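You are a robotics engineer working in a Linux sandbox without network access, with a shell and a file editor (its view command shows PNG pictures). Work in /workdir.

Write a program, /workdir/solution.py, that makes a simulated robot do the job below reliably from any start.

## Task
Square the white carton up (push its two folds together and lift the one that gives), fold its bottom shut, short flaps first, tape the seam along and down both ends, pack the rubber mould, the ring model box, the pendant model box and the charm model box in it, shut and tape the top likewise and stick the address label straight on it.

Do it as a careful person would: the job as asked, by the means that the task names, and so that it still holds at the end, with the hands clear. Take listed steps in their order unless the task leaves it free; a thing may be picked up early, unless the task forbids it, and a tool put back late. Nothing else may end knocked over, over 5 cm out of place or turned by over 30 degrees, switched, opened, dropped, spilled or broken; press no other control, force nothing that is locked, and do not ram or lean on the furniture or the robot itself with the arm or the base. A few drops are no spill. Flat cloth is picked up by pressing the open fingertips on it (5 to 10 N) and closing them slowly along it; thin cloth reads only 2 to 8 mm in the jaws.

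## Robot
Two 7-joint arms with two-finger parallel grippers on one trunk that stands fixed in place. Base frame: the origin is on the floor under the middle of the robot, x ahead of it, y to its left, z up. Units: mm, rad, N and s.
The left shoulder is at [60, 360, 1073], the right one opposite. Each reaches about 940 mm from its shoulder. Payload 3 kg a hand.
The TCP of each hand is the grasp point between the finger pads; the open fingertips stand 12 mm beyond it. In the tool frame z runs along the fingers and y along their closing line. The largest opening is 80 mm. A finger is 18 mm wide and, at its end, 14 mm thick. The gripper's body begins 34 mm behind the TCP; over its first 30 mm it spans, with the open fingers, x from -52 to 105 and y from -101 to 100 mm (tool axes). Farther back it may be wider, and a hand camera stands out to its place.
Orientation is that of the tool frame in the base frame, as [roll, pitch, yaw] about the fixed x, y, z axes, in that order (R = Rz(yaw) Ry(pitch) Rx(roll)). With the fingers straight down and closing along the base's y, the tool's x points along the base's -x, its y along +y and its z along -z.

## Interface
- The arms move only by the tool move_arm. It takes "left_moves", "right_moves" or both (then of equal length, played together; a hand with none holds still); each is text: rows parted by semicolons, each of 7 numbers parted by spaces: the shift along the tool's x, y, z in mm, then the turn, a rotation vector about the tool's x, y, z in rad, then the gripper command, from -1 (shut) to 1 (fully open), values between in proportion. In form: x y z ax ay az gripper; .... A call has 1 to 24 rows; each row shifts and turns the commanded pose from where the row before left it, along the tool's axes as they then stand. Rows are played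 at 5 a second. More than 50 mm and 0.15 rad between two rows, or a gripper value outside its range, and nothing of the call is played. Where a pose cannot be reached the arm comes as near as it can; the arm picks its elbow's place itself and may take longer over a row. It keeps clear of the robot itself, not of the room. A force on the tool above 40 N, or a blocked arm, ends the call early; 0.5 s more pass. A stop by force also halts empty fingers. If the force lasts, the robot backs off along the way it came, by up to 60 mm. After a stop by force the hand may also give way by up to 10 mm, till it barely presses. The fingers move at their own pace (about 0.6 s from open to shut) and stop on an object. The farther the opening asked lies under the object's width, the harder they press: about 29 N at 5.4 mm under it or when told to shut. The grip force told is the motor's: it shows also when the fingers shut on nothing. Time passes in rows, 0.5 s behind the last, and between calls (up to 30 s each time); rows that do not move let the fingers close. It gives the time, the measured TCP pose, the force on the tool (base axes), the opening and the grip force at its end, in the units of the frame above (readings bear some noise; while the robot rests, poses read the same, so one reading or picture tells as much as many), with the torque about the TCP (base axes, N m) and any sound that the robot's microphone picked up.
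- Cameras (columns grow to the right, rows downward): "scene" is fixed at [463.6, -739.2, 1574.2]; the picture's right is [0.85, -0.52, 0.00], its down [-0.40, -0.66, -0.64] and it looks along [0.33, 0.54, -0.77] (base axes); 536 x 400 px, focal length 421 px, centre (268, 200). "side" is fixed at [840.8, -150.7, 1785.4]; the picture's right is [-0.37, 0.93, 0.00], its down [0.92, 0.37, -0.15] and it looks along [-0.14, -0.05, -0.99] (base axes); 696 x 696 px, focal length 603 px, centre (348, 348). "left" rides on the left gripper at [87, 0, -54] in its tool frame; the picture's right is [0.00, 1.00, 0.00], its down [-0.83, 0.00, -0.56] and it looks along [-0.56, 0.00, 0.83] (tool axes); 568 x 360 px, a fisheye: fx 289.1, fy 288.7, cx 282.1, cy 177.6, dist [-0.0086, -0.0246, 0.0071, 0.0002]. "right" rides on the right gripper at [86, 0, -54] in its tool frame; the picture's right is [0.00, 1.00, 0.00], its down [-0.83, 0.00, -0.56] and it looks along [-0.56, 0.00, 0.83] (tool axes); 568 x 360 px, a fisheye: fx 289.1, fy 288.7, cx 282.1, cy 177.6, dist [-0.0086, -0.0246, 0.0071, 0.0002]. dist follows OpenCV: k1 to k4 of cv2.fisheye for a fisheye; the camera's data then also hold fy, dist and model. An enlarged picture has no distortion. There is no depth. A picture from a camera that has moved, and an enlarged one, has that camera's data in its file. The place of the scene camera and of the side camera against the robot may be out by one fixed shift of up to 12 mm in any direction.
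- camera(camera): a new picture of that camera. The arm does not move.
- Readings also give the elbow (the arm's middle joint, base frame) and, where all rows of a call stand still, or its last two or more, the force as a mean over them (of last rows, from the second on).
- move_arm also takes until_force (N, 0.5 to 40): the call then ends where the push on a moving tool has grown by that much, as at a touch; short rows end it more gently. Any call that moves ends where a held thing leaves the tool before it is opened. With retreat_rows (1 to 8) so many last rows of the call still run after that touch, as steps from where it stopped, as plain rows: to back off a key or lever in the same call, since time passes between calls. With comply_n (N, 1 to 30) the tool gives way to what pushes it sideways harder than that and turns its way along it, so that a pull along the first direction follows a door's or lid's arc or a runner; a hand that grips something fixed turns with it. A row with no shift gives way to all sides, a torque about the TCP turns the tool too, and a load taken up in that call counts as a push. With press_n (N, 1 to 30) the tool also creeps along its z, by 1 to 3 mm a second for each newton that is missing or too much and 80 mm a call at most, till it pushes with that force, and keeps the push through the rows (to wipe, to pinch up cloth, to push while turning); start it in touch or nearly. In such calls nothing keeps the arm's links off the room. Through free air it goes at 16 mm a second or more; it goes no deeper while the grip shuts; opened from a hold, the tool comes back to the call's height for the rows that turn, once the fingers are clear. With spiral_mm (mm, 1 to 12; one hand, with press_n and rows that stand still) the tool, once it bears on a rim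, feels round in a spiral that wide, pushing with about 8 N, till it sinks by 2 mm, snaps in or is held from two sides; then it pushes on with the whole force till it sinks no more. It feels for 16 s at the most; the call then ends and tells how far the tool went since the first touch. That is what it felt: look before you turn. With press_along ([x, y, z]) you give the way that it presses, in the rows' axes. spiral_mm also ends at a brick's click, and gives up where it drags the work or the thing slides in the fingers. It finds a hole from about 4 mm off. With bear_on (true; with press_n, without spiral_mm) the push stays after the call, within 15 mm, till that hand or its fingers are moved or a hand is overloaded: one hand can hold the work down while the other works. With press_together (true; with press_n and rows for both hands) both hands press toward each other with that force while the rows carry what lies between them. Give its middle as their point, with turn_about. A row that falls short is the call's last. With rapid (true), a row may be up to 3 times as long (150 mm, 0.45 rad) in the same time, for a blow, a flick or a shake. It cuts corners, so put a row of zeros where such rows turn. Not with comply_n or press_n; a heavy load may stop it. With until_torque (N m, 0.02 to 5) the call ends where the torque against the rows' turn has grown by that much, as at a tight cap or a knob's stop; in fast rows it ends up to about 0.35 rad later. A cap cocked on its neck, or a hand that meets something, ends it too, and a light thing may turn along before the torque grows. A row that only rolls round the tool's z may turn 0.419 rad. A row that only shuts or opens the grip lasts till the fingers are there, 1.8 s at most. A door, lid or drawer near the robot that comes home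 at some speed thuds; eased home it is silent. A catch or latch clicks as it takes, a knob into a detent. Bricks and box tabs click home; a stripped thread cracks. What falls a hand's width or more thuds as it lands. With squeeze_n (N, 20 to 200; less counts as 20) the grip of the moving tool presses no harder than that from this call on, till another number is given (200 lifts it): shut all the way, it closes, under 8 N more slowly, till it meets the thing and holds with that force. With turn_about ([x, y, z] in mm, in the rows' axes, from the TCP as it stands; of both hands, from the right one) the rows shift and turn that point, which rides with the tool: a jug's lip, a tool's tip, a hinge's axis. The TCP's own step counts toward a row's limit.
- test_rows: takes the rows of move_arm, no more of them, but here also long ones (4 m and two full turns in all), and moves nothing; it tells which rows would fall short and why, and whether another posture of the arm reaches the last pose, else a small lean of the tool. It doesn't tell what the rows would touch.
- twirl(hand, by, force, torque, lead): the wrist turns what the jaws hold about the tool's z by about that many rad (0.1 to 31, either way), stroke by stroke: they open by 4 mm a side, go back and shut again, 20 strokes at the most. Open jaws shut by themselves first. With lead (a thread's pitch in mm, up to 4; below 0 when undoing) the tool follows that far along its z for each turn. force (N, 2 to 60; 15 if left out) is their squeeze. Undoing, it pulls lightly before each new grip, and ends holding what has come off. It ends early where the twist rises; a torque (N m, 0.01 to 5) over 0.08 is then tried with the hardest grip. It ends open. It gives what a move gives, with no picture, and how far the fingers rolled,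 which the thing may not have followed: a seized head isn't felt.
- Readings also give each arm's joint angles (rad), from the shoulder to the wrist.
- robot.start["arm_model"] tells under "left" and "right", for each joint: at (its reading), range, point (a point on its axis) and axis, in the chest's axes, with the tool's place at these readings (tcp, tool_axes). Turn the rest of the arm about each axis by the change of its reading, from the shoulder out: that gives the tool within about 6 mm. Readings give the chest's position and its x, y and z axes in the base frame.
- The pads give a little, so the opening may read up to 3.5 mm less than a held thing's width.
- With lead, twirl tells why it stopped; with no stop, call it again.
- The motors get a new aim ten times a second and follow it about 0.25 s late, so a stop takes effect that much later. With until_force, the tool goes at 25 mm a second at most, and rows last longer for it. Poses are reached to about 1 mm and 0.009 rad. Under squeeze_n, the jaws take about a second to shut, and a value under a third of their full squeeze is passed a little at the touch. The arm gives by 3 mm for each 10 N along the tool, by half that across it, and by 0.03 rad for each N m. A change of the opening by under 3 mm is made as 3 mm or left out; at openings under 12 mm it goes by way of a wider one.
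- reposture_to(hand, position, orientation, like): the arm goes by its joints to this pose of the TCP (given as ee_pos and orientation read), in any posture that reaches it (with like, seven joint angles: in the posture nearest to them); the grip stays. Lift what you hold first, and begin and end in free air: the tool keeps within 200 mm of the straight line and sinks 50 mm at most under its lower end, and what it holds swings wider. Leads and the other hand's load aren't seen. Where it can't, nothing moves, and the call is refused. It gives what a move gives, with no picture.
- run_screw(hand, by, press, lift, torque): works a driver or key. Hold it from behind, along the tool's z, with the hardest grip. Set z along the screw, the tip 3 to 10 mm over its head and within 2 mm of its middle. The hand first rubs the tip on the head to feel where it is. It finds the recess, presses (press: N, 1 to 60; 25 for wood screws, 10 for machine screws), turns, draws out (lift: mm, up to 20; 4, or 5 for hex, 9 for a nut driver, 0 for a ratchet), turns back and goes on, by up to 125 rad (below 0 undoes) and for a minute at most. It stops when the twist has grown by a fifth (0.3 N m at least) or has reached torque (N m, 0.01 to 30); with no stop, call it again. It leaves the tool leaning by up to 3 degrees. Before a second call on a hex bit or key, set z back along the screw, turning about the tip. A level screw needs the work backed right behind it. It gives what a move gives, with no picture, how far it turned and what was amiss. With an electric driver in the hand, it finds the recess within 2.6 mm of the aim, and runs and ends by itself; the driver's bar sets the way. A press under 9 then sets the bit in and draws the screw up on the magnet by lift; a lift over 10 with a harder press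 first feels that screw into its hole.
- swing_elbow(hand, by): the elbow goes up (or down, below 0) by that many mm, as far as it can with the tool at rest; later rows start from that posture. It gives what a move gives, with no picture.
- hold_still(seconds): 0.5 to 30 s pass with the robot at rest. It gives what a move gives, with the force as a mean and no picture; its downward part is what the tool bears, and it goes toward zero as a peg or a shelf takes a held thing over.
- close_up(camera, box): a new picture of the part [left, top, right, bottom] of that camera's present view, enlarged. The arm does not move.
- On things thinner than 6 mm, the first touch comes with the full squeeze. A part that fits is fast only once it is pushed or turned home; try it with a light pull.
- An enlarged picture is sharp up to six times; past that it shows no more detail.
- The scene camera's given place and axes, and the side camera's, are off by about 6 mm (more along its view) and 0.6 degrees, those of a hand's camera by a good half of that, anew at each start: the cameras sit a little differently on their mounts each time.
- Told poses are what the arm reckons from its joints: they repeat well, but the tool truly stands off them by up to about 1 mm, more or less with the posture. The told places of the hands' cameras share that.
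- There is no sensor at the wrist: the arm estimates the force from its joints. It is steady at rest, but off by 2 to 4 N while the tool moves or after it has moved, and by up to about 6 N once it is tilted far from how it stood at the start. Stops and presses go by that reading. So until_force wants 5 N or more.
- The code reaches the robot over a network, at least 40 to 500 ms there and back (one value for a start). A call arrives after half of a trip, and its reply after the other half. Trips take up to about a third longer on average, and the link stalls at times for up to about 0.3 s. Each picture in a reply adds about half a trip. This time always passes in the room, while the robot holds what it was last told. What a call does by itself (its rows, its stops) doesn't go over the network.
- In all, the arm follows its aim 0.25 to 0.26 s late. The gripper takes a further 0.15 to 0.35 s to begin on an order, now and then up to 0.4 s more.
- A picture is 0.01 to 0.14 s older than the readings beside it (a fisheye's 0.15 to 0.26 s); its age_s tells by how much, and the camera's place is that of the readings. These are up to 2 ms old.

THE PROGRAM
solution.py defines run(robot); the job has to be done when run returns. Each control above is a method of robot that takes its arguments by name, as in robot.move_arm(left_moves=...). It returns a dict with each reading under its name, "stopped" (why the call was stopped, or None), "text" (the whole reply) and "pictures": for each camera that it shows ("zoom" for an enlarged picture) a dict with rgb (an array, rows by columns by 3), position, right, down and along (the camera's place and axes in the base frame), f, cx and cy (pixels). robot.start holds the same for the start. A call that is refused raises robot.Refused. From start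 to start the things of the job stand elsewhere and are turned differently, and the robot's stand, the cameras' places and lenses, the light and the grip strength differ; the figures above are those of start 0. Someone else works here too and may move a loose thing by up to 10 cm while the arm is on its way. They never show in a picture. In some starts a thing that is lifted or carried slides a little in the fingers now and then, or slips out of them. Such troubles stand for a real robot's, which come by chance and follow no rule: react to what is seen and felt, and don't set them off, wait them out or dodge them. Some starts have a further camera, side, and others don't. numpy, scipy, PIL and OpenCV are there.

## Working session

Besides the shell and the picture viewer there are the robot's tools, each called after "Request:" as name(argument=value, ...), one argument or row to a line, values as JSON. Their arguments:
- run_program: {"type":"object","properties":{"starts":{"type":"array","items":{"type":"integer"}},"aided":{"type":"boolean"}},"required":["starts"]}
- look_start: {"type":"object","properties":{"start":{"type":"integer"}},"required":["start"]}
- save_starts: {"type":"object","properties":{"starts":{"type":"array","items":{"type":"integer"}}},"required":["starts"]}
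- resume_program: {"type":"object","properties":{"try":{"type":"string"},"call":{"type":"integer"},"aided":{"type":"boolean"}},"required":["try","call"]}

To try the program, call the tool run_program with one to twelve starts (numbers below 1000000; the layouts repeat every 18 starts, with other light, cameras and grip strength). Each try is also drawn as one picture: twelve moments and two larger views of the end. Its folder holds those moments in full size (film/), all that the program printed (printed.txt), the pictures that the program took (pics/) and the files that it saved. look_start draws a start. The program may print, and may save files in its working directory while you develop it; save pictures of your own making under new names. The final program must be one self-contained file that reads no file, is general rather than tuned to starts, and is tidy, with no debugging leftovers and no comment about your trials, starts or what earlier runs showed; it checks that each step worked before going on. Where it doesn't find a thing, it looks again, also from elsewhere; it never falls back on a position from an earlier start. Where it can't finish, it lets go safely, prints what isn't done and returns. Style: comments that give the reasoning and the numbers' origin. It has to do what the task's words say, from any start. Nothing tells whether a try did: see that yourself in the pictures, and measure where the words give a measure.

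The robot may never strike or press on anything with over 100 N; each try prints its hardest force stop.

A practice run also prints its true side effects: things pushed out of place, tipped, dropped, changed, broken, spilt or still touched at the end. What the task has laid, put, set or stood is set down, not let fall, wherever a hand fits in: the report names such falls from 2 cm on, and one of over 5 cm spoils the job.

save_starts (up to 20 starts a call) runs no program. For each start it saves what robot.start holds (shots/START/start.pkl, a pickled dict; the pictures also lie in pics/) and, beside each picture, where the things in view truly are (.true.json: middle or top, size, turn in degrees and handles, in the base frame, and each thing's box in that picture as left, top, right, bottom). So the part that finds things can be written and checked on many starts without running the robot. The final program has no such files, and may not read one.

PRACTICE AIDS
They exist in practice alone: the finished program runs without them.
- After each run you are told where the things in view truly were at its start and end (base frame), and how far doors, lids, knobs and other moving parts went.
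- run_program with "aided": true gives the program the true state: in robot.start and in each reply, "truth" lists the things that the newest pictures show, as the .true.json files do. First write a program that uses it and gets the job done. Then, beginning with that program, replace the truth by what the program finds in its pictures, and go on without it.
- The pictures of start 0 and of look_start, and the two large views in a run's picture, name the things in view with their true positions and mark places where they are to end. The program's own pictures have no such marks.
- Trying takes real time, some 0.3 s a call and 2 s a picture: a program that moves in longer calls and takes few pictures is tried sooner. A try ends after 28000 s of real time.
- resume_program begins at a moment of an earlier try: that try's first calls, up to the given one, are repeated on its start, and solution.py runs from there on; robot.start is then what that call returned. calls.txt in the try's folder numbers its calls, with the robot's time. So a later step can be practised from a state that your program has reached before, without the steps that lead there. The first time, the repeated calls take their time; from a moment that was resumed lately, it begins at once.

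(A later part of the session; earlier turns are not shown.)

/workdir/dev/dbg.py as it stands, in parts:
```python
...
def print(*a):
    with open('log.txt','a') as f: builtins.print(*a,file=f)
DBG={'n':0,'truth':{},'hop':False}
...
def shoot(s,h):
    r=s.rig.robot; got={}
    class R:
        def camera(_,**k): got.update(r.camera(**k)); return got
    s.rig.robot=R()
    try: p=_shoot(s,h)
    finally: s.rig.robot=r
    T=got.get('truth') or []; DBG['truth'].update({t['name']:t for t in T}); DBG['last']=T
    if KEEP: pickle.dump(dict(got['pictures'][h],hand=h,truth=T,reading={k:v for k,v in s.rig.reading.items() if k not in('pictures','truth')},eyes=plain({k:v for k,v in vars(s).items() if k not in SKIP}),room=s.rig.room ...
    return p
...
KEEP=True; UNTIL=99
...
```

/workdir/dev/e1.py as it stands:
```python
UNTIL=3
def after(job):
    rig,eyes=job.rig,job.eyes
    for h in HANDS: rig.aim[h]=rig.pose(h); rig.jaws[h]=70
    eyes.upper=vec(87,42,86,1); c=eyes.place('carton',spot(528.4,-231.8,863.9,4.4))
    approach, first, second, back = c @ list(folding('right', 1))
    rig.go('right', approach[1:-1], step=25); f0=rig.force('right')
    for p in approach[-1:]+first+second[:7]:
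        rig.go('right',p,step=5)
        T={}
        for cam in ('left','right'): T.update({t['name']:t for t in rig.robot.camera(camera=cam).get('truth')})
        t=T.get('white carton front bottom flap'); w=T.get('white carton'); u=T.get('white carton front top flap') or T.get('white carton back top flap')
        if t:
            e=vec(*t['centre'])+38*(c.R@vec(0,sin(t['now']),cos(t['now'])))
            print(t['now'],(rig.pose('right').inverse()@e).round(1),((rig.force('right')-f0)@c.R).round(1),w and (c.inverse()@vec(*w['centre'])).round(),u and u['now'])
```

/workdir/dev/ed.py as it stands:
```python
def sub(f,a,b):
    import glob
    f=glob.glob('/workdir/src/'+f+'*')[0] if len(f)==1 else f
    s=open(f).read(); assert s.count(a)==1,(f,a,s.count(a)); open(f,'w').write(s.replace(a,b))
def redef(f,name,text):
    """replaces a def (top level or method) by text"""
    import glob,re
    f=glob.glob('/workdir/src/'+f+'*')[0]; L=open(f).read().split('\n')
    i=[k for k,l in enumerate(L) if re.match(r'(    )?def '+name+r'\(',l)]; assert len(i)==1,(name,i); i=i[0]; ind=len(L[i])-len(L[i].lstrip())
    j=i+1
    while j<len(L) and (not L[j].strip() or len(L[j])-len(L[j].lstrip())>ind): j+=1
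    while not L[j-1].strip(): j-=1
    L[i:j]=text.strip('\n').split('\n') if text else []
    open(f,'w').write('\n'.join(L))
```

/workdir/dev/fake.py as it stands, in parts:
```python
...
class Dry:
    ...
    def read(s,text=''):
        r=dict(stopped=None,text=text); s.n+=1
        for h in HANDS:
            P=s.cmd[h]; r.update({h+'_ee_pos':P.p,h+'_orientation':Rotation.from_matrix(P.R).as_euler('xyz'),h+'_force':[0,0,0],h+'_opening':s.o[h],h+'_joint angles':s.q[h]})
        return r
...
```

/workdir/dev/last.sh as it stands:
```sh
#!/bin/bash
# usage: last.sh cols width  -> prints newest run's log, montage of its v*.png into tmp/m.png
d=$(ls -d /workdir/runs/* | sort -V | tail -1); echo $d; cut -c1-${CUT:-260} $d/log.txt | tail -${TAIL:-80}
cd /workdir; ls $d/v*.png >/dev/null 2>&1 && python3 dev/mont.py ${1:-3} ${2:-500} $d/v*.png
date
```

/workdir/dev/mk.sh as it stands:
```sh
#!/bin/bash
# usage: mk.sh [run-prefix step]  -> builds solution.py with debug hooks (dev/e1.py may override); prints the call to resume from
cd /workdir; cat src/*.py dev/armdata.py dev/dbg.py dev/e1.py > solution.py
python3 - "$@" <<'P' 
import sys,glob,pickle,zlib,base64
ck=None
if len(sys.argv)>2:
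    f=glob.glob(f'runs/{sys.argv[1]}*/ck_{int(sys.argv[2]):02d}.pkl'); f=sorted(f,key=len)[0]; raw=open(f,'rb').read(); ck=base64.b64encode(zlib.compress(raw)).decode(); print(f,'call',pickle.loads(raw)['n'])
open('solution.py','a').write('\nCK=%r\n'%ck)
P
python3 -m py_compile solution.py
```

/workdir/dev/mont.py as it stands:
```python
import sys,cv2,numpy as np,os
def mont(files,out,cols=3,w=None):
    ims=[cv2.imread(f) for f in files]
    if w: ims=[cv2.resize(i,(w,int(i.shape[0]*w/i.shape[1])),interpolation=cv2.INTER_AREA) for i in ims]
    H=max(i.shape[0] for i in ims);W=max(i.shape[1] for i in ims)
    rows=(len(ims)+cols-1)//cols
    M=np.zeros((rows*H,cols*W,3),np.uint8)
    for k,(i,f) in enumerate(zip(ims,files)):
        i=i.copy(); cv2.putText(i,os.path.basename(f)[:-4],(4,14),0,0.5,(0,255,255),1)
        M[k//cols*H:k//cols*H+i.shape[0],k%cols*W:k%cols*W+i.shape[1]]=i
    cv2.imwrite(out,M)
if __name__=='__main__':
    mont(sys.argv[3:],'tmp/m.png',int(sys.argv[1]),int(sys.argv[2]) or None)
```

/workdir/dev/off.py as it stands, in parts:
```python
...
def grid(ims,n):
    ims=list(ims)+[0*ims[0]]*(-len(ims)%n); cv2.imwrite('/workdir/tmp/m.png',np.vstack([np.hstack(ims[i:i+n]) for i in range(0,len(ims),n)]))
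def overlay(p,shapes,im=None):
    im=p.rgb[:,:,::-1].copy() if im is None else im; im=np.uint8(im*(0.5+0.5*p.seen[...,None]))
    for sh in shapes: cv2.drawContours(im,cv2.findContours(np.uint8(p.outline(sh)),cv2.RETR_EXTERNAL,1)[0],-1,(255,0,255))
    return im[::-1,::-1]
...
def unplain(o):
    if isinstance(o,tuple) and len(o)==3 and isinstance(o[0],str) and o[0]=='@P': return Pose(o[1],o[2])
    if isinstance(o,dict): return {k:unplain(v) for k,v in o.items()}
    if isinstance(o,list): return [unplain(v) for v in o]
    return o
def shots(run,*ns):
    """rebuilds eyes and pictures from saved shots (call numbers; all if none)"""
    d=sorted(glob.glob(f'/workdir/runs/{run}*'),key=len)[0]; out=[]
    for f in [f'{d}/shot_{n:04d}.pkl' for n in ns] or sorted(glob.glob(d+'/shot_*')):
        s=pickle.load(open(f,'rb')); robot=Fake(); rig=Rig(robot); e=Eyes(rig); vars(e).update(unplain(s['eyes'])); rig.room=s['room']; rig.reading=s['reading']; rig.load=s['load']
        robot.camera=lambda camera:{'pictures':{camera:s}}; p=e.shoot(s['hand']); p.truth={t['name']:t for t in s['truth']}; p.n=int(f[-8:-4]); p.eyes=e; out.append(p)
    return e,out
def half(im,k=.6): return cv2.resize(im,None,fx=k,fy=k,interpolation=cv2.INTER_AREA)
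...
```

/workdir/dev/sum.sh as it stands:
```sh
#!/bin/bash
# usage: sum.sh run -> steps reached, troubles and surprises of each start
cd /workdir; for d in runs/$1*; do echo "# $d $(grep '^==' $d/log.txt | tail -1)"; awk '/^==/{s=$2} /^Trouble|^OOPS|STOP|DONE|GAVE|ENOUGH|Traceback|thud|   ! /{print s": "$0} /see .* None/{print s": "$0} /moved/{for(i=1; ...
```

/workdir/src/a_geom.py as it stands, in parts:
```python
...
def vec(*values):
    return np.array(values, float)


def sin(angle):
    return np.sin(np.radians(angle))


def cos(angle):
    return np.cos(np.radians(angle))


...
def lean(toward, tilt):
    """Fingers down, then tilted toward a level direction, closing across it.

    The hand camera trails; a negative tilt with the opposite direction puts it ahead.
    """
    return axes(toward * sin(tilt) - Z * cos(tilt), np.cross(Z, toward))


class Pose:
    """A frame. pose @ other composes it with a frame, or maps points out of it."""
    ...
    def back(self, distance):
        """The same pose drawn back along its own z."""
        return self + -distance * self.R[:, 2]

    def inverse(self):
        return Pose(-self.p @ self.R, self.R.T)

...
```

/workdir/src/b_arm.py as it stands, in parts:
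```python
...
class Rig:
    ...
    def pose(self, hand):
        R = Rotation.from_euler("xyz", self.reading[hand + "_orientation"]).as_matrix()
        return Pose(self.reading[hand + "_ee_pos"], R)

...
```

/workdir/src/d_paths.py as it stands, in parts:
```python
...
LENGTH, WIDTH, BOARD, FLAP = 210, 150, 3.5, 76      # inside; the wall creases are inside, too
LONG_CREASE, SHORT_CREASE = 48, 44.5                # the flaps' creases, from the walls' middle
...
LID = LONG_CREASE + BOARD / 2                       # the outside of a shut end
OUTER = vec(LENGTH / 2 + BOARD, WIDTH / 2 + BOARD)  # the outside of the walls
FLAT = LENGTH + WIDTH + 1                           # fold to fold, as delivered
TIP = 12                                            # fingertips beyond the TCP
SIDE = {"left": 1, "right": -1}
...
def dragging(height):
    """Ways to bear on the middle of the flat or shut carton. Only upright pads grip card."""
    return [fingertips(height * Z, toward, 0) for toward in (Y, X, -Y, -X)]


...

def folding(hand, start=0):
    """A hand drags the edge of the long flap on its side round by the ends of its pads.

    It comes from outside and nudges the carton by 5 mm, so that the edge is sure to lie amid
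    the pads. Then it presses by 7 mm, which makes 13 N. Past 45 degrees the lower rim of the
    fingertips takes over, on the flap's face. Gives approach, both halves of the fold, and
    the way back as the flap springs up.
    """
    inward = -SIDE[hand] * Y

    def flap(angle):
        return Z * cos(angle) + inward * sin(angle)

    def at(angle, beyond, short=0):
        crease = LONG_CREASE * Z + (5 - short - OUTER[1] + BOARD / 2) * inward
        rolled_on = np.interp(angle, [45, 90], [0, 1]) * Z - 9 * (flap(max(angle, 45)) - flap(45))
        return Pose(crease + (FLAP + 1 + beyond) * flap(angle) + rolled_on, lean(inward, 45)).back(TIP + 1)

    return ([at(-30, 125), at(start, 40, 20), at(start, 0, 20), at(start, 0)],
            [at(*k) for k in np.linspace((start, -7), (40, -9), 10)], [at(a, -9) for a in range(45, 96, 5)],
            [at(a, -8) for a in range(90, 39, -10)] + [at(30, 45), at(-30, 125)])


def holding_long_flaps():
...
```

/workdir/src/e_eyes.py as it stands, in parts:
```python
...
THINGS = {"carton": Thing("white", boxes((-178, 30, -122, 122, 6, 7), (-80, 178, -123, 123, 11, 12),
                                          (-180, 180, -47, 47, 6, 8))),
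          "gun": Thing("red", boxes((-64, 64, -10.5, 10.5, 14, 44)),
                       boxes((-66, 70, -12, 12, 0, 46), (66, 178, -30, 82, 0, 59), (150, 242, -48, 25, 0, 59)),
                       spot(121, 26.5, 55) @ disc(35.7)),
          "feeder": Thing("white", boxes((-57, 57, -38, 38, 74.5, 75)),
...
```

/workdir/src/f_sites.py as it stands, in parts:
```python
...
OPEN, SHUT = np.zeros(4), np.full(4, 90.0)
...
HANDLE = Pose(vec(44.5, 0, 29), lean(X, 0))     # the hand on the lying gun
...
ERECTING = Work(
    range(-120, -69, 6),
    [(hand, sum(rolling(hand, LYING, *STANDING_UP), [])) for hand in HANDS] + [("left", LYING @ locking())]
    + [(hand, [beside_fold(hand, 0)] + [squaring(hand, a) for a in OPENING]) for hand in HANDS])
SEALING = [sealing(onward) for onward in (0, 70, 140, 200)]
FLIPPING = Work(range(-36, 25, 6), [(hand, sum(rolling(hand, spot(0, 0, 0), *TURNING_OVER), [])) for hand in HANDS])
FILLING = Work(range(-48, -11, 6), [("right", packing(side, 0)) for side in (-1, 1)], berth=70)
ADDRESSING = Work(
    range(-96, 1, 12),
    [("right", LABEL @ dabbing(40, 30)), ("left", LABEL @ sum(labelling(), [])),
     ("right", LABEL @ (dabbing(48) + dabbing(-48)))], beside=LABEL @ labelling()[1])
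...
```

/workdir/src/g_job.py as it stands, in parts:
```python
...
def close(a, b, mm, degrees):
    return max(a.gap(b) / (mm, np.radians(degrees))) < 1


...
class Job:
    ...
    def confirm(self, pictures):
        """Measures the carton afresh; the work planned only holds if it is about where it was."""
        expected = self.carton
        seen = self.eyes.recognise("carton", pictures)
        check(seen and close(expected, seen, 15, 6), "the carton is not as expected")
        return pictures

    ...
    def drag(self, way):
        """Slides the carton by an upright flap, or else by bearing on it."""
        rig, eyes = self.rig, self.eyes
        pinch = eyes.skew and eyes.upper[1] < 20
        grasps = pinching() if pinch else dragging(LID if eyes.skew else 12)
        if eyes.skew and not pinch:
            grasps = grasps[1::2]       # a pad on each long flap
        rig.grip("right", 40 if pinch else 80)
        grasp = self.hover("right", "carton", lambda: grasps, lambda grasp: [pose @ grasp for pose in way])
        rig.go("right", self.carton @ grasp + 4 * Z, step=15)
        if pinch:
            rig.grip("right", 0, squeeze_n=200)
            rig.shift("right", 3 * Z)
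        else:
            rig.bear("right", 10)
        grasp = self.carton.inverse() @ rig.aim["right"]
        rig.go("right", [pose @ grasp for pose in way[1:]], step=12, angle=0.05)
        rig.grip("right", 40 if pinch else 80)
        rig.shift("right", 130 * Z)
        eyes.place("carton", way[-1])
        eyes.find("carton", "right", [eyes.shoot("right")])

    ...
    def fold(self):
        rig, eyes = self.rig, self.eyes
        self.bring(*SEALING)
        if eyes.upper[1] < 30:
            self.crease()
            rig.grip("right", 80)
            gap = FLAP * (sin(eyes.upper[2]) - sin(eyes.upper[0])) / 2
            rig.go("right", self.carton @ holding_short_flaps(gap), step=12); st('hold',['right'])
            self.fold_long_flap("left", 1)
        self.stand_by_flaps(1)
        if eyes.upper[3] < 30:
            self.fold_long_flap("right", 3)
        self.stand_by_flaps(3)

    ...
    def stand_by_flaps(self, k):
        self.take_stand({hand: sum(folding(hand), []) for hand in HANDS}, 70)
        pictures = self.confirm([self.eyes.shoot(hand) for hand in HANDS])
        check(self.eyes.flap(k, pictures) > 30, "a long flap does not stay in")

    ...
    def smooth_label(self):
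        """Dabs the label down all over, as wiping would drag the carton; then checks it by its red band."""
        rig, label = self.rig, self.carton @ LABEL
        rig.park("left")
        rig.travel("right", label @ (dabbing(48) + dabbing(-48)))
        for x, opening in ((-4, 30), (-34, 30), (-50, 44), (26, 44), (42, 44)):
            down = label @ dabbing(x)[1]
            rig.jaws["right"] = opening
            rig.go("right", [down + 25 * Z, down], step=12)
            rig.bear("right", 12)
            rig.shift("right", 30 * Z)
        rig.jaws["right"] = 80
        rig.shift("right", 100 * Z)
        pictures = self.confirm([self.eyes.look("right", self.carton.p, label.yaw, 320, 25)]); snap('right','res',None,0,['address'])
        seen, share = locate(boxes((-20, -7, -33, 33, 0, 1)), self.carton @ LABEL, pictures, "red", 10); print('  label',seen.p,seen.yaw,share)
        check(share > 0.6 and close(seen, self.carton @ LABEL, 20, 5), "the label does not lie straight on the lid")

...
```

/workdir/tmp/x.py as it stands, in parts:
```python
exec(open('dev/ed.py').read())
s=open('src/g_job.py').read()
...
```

Request:
resume_program(
  try="085_start2",
  call=212,
  aided=true,
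)

```text
start 2: the program ran to its end; ended at 396 s after 55 calls; force stops 0; side effects: none; picture: runs/086_start2/film.png
truly, at the start (base frame, mm): white carton middle [540.0, -135.0, 742.0], turned -65.0 degrees; rubber mould middle [586.0, 121.0, 750.0], turned -176.0 degrees; white carton inside top [502.0, -153.0, 818.0], turned -65.0 degrees; ring model box middle [472.0, 45.0, 758.0], turned -29.0 degrees; pendant model box middle [541.0, 205.0, 755.0], turned 1.0 degrees; charm model box middle [476.0, 132.0, 755.0], turned 164.0 degrees; address label middle [700.0, 172.0, 815.0], turned -83.0 degrees; white carton back bottom flap middle [525.0, -308.0, 751.0], turned to 0.0 degrees (shut 90.0, open 0.0); white carton front bottom flap middle [462.0, -172.0, 742.0], turned to 0.0 degrees (shut 90.0, open 0.0); white carton left bottom flap middle [453.0, -143.0, 748.0], turned to 0.0 degrees (shut 90.0, open 0.0); white carton back wall middle [604.0, -271.0, 751.0], turned to 178.0 degrees (shut 90.0, open 0.0); white carton left wall middle [527.0, -108.0, 748.0], turned to 2.0 degrees (shut 90.0, open 0.0); label feeder middle [726.0, 175.0, 777.0], turned -83.0 degrees; white carton left top flap middle [602.0, -73.0, 748.0], turned to 0.0 degrees (shut 90.0, open 0.0); white carton back top flap middle [682.0, -234.0, 751.0], turned to 0.0 degrees (shut 90.0, open 0.0); white carton front top flap middle [618.0, -99.0, 742.0], turned to 0.0 degrees (shut 90.0, open 0.0)
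truly, at the end (base frame, mm): white carton middle [525.0, -235.0, 864.0], turned 5.0 degrees; rubber mould middle [586.0, 121.0, 750.0], turned -176.0 degrees; white carton inside top [519.0, -159.0, 906.0], turned 5.0 degrees; ring model box middle [472.0, 45.0, 758.0], turned -29.0 degrees; pendant model box middle [541.0, 205.0, 755.0], turned 1.0 degrees; charm model box middle [476.0, 132.0, 755.0], turned 164.0 degrees; address label middle [700.0, 172.0, 815.0], turned -83.0 degrees; white carton front bottom flap middle [525.0, -231.0, 950.0], turned to 6.9 degrees (shut 90.0, open 0.0); white carton left bottom flap middle [452.0, -165.0, 912.0], turned to 84.8 degrees (shut 90.0, open 0.0); white carton back bottom flap middle [517.0, -106.0, 942.0], turned to 39.4 degrees (shut 90.0, open 0.0); white carton left wall middle [414.0, -167.0, 864.0], turned to 89.0 degrees (shut 90.0, open 0.0); white carton front top flap middle [525.0, -236.0, 778.0], turned to -1.3 degrees (shut 90.0, open 0.0); white carton back wall middle [515.0, -82.0, 864.0], turned to 91.0 degrees (shut 90.0, open 0.0); white carton right top flap middle [627.0, -150.0, 782.0], turned to -0.0 degrees (shut 90.0, open 0.0); white carton left top flap middle [414.0, -167.0, 782.0], turned to 0.0 degrees (shut 90.0, open 0.0); white carton back top flap middle [515.0, -83.0, 778.0], turned to 1.7 degrees (shut 90.0, open 0.0)
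truly, parts that move: white carton back bottom flap turns from 90 (shut) to 0 (open) degrees: 0 at the start, -1.5 to 90.3 on the way, 39.4 at the end; white carton front bottom flap turns from 90 (shut) to 0 (open) degrees: 0 at the start, -1.6 to 21.8 on the way, 6.9 at the end; white carton left bottom flap turns from 90 (shut) to 0 (open) degrees: 0 at the start, 0 to 111.9 on the way, 84.8 at the end; white carton back wall turns from 90 (shut) to 0 (open) degrees: 178 at the start, 80.2 to 178 on the way, 91 at the end; white carton left wall turns from 90 (shut) to 0 (open) degrees: 2 at the start, 2 to 99.8 on the way, 89 at the end; white carton left top flap turns from 90 (shut) to 0 (open) degrees: 0 at the start, 0 to 0 on the way, 0 at the end; white carton back top flap turns from 90 (shut) to 0 (open) degrees: 0 at the start, -0.4 to 1.7 on the way, 1.7 at the end; white carton front top flap turns from 90 (shut) to 0 (open) degrees: 0 at the start, -3.5 to 2.4 on the way, -1.3 at the end
```

```bash
cd /workdir && CUT=170 dev/last.sh 3 500
```

```text
/workdir/runs/086_start2
0.3 [ 0.3  3.6 13.6] [-0.9 -0.3 -0.3] [ -4. -71.   0.] 0.9
1.0 [-3.7  3.5 13.9] [-1.4 -0.4 11.3] [ -4. -69.   0.] 0.1
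4.4 [-5.8  4.3 13.7] [-2.3 -1.5 10. ] [ -4. -68.   0.] -0.9
7.2 [-5.5  4.4 13.3] [-2.1 -1.4 10.3] [ -4. -66.   0.] -2.0
10.8 [-6.6  4.1 13.4] [-2.9 -2.3 11.7] [ -3. -65.   0.] -2.6
13.4 [-6.6  4.  13.7] [-0.8 -3.  11.8] [ -4. -64.   0.] -3.5
17.5 [-7.   4.  14.2] [-1.1 -1.9 13.1] [ -4. -64.   0.] -3.5
21.8 [-9.3  3.5 13.7] [-0.8 -1.2 10.9] [ -3. -63.   0.] -3.5
6.5 [-31.5   4.2  19.2] [-1.9  0.4 -0.4] [ -5. -19.   0.] -1.3
6.5 [-30.9   3.8  13.8] [-1.6  0.4  0.1] [ -5. -19.   0.] -1.3
6.5 [-30.6   3.6   8.8] [-1.9  0.1  0.2] [ -5. -19.   0.] -1.3
6.5 [-30.1   4.2   3. ] [-1.6 -0.2 -0.1] [ -5. -19.   0.] -1.3
6.6 [-30.6   4.4  -2.3] [-2.  -1.2 -0.5] [ -5. -18.   0.] -1.3
6.6 [-33.4   3.   -4.8] [-2.1 -0.6  0.2] [ -4. -15.   0.] -1.3
6.7 [-37.    3.6  -6.8] [-2.4 -0.9  0.3] [ -3. -11.   0.] -1.3
6.8 [-39.8   3.1  -9.9] [-2.2 -0.6  0.4] [-3. -9.  0.] -1.3
6.9 [-44.    3.  -13.1] [-2.6 -1.1  0.8] [-4. -6.  0.] -1.3
6.9 [-47.7   2.4 -15.3] [-2.6 -0.9  0.3] [-4. -3.  0.] -1.3
DONE #194 t=395
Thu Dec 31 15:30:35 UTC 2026
```

```bash
cd /workdir && python3 - <<'P'
exec(open('dev/ed.py').read())
redef('d','folding','''
def folding(hand, start=0):
    """A hand drags the edge of the long flap on its side round by the ends of its pads.

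    It presses by 7 mm, which makes 12 N. The left hand leans far, to leave the right one room;
    it nudges the carton by 5 mm, so that the edge is sure to lie amid its pads. Once the flap
    lies flat against the fingertips, their lower rim takes over. Gives approach, both halves
    of the fold, and the way back as the flap springs up.
    """
    inward, (tilt, nudge) = -SIDE[hand] * Y, (45, 5) if hand == "left" else (20, 1)

    def flap(angle):
        return Z * cos(angle) + inward * sin(angle)

    def at(angle, beyond, short=0):
        crease = LONG_CREASE * Z + (nudge - short - OUTER[1] + BOARD / 2) * inward
        rolled_on = np.interp(angle, [45, 90], [0, 1]) * Z - 9 * (flap(max(angle, 90 - tilt)) - flap(90 - tilt))
        return Pose(crease + (FLAP + 1 + beyond) * flap(angle) + rolled_on, lean(inward, tilt)).back(TIP + 1)

    return ([at(-30, 125), at(start, 40, 20), at(start, 0, 4 * nudge), at(start, 0)],
            [at(a, -7) for a in np.linspace(start, 40, 10)], [at(a, -7) for a in range(45, 96, 5)],
            [at(a, -7) for a in range(90, 39, -10)] + [at(30, 45), at(-30, 125)])
''')
redef('d','pinching','''
def pinching(upper):
    """Ways to take the open carton by a long flap that is still upright, 15 mm below its edge."""
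    return [Pose(vec(0, (2 - k) * (OUTER[1] - BOARD / 2), LONG_CREASE)
                 + (FLAP - 15) * vec(0, (k - 2) * sin(upper[k]), cos(upper[k])), lean(toward, 0))
            for toward in (X, -X) for k in (3, 1) if upper[k] < FOLDED]
''')
sub('d','TIP = 12 ','FOLDED = 30                                         # a flap that rests farther in has been folded\nTIP = 12 ')
sub('g','''        pinch = eyes.skew and eyes.upper[1] < 20
        grasps = pinching() if pinch else dragging(LID if eyes.skew else 12)
        if eyes.skew and not pinch:
            grasps = grasps[1::2]       # a pad on each long flap
''','''        pinch = eyes.skew and pinching(eyes.upper)
        grasps = pinch or (dragging(LID)[1::2] if eyes.skew else dragging(12))      # a pad on each long flap
''')
sub('g','close(expected, seen, 15, 6)','close(expected, seen, 25, 8)')
sub('g','eyes.upper[1] < 30','eyes.upper[1] < FOLDED')
sub('g','eyes.upper[3] < 30','eyes.upper[3] < FOLDED')
sub('g','pictures) > 30','pictures) > FOLDED')
sub('g','share > 0.6 and','share > 0.4 and')
P
cat dev/off.py | head -60; for s in 2 10 11; do grep -A1 -E "^picked.*o22" runs/085_start$s/log.txt | grep -o "#[0-9]*" | tr '\n' ' '; ls runs/085_start$s | grep shot_ | sed 's/shot_0//; s/.pkl//' | tr '\n' ' ' | cut -c1-2000 >/dev/null; echo; done
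```

```text
import glob,pickle,time
exec(''.join(open(f).read() for f in sorted(glob.glob('/workdir/src/*.py'))))
np.set_printoptions(suppress=True,linewidth=200,precision=2)
START=pickle.load(open('/workdir/shots/13/start.pkl','rb'))
ARMS={h:Arm(START,h) for h in HANDS}
TABLE=boxes((365,1200,-1500,1500,0,740))[0]
def rate(h,paths,tries=48,blocks=None):
    return ARMS[h].postures(subdivide(paths,50,.2),blocks or [TABLE],tries)
SURV=(0,2,3,5,6,7,9,10,12,14)
def truth(s):
    import json
    T={t['name']:t for f in glob.glob(f'/workdir/shots/{s%18}/pics/*.true.json') for t in json.load(open(f))['things']}
    if s%18==7: T['white carton']=dict(centre=[744,-300,742],yaw=-127)
    return T
PAL={'bench':(40,70,110),'white':(255,255,255),'dark':(60,60,60),'green':(0,200,0),'red':(0,0,255),'blue':(255,60,0),'amber':(0,200,255)}
def classes(p): return np.uint8(sum(p.colours[k][...,None]*np.array(v) for k,v in PAL.items())*p.seen[...,None])

class Fake:
    class Refused(Exception): pass
    def __init__(s): s.start=START
def replay(f):
    """runs Eyes.survey on saved pictures"""
    D=pickle.load(open(f,'rb')); robot=Fake(); rig=Rig(robot); eyes=Eyes(rig); T={}
    def look_round(h):
        out=[]
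        for d in D:
            if d['hand']==h:
                rig.reading=d['reading']; robot.camera=lambda camera:{'pictures':{h:d}}; out.append(eyes.shoot(h)); T.update({t['name']:t for t in d['truth'] or []})
        return out
    eyes.look_round=look_round; rig.park=rig.shift=lambda *a,**k:0; rig.travel=lambda h,*p:p[0]; rig.touch=lambda *a:Pose(vec(0,0,752.5))
    eyes.survey(); return eyes,T
def drawroom(room,extra=(),name=''):
    im=np.full((330,480,3),255,np.uint8); px=lambda P:np.int32(np.stack([(520-P[...,1])/2.9,(1200-P[...,0])/2.9],-1))
    for n,sh in room.items():
        for c in sh: cv2.fillConvexPoly(im,cv2.convexHull(px(c)),{'bench':(170,200,230),'neighbours':(220,220,220),'carton':(255,255,255),'leaflet':(150,150,150),'feeder':(0,0,0)}.get(n) or PAL[THINGS[n].colour])
    for sh,col in extra:
        for c in sh: cv2.polylines(im,[cv2.convexHull(px(c))],True,col)
    cv2.putText(im,str(name),(3,20),0,.7,(0,0,255),2); return im
def grid(ims,n):
    ims=list(ims)+[0*ims[0]]*(-len(ims)%n); cv2.imwrite('/workdir/tmp/m.png',np.vstack([np.hstack(ims[i:i+n]) for i in range(0,len(ims),n)]))
def overlay(p,shapes,im=None):
    im=p.rgb[:,:,::-1].copy() if im is None else im; im=np.uint8(im*(0.5+0.5*p.seen[...,None]))
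    for sh in shapes: cv2.drawContours(im,cv2.findContours(np.uint8(p.outline(sh)),cv2.RETR_EXTERNAL,1)[0],-1,(255,0,255))
    return im[::-1,::-1]
def world(s):
    d=pickle.load(open(f'/workdir/tmp/rooms/{s}.pkl','rb')); rig=Rig(Fake()); e=Eyes(rig); rig.room=d['room']; e.places={n:Pose(*v) for n,v in d['places'].items()}; e.front,e.right,e.left=d['edges']; e.top=740
    return rig,e,Planner(rig,e)
def unplain(o):
    if isinstance(o,tuple) and len(o)==3 and isinstance(o[0],str) and o[0]=='@P': return Pose(o[1],o[2])
    if isinstance(o,dict): return {k:unplain(v) for k,v in o.items()}
    if isinstance(o,list): return [unplain(v) for v in o]
    return o
def shots(run,*ns):
    """rebuilds eyes and pictures from saved shots (call numbers; all if none)"""
    d=sorted(glob.glob(f'/workdir/runs/{run}*'),key=len)[0]; out=[]
    for f in [f'{d}/shot_{n:04d}.pkl' for n in ns] or sorted(glob.glob(d+'/shot_*')):
        s=pickle.load(open(f,'rb')); robot=Fake(); rig=Rig(robot); e=Eyes(rig); vars(e).update(unplain(s['eyes'])); rig.room=s['room']; rig.reading=s['reading']; rig.load=s['load']
        robot.camera=lambda camera:{'pictures':{camera:s}}; p=e.shoot(s['hand']); p.truth={t['name']:t for t in s['truth']}; p.n=int(f[-8:-4]); p.eyes=e; out.append(p)
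    return e,out
def half(im,k=.6): return cv2.resize(im,None,fx=k,fy=k,interpolation=cv2.INTER_AREA)
#291 #700 
#282 #690 
```

```bash
cd /workdir && python3 - <<'P'
exec(open('dev/ed.py').read())
sub('dev/off.py',"    if isinstance(o,dict): return {k:unplain","    if isinstance(o,tuple) and len(o)==3 and isinstance(o[0],str): return [OPEN,SHUT,ERECTING,FLIPPING,FILLING,ADDRESSING,*SEALING][o[1]] if o[0]=='@C' else tuple(unplain(o[1]))\n    if isinstance(o,dict): return {k:unplain")
P
cat > tmp/g1.py <<'E'
exec(open('/workdir/dev/off.py').read())
ims=[]
for s in (2,10,11):
    for f in sorted(glob.glob(f'runs/085_start{s}/shot_*')):
        d=pickle.load(open(f,'rb'))
        if d['hand']=='right' and 20<d['reading']['right_opening']<24:
            e,(p,)=shots(f'085_start{s}',int(f[-8:-4])); p.seen[:]=1
            g=e.rig.pose('right')@HANDLE.inverse(); t=THINGS['gun']
            ims.append(overlay(p,[g@t.shape,g@t.detail])[60:560,170:670]); print(s,p.n,[k for k in p.truth if 'carton' not in k])
grid([half(i,.7) for i in ims],3)
E
python3 tmp/g1.py
```

```text
2 288 ['rubber mould', 'ring model box', 'pendant model box', 'charm model box', 'address label', 'red tape gun']
2 696 ['rubber mould', 'ring model box', 'pendant model box', 'charm model box', 'address label', 'red tape gun']
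10 278 ['rubber mould', 'ring model box', 'pendant model box', 'charm model box', 'address label', 'red tape gun', 'label feeder']
10 687 ['rubber mould', 'ring model box', 'pendant model box', 'charm model box', 'address label', 'red tape gun', 'label feeder']
11 334 ['rubber mould', 'ring model box', 'pendant model box', 'charm model box', 'address label', 'red tape gun']
11 767 ['rubber mould', 'ring model box', 'pendant model box', 'charm model box', 'address label', 'red tape gun']
```

View /workdir/tmp/m.png

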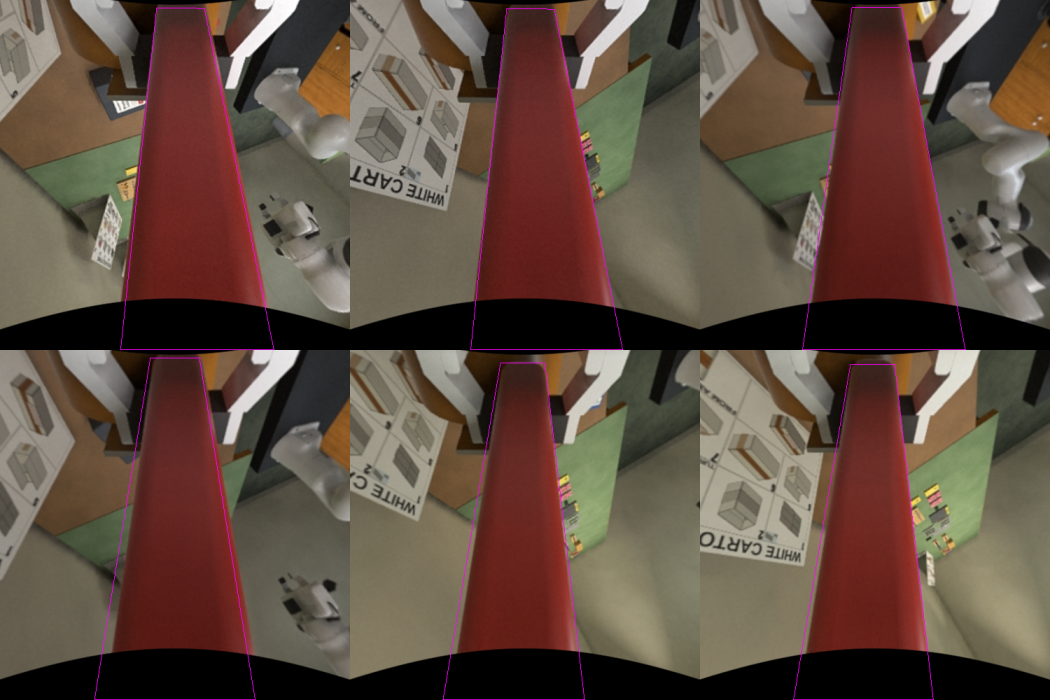

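```bash
cd /workdir && python3 - <<'P'
exec(open('dev/ed.py').read())
sub('dev/dbg.py',"    if KEEP: pickle","""    for hand,(n,g) in DBG['job'].held.items():
        for t in T:
            if t['name'].endswith(n):
                b=THINGS[n].bulk.reshape(-1,3); print('  INHAND',n.split()[0],((s.rig.pose(hand)@g.inverse()).inverse()@vec(*t['centre'])-(b.min(0)+b.max(0))/2).round())
    if KEEP: pickle""")
P
sed -i 's/\$(i+1)>12/$(i+1)>18/' dev/sum.sh; echo "" > dev/e1.py; dev/mk.sh; du -sh runs; df -h . | tail -1
```

```text
1.7G	runs
/dev/vda        252G  3.3G   78G   4% /
```

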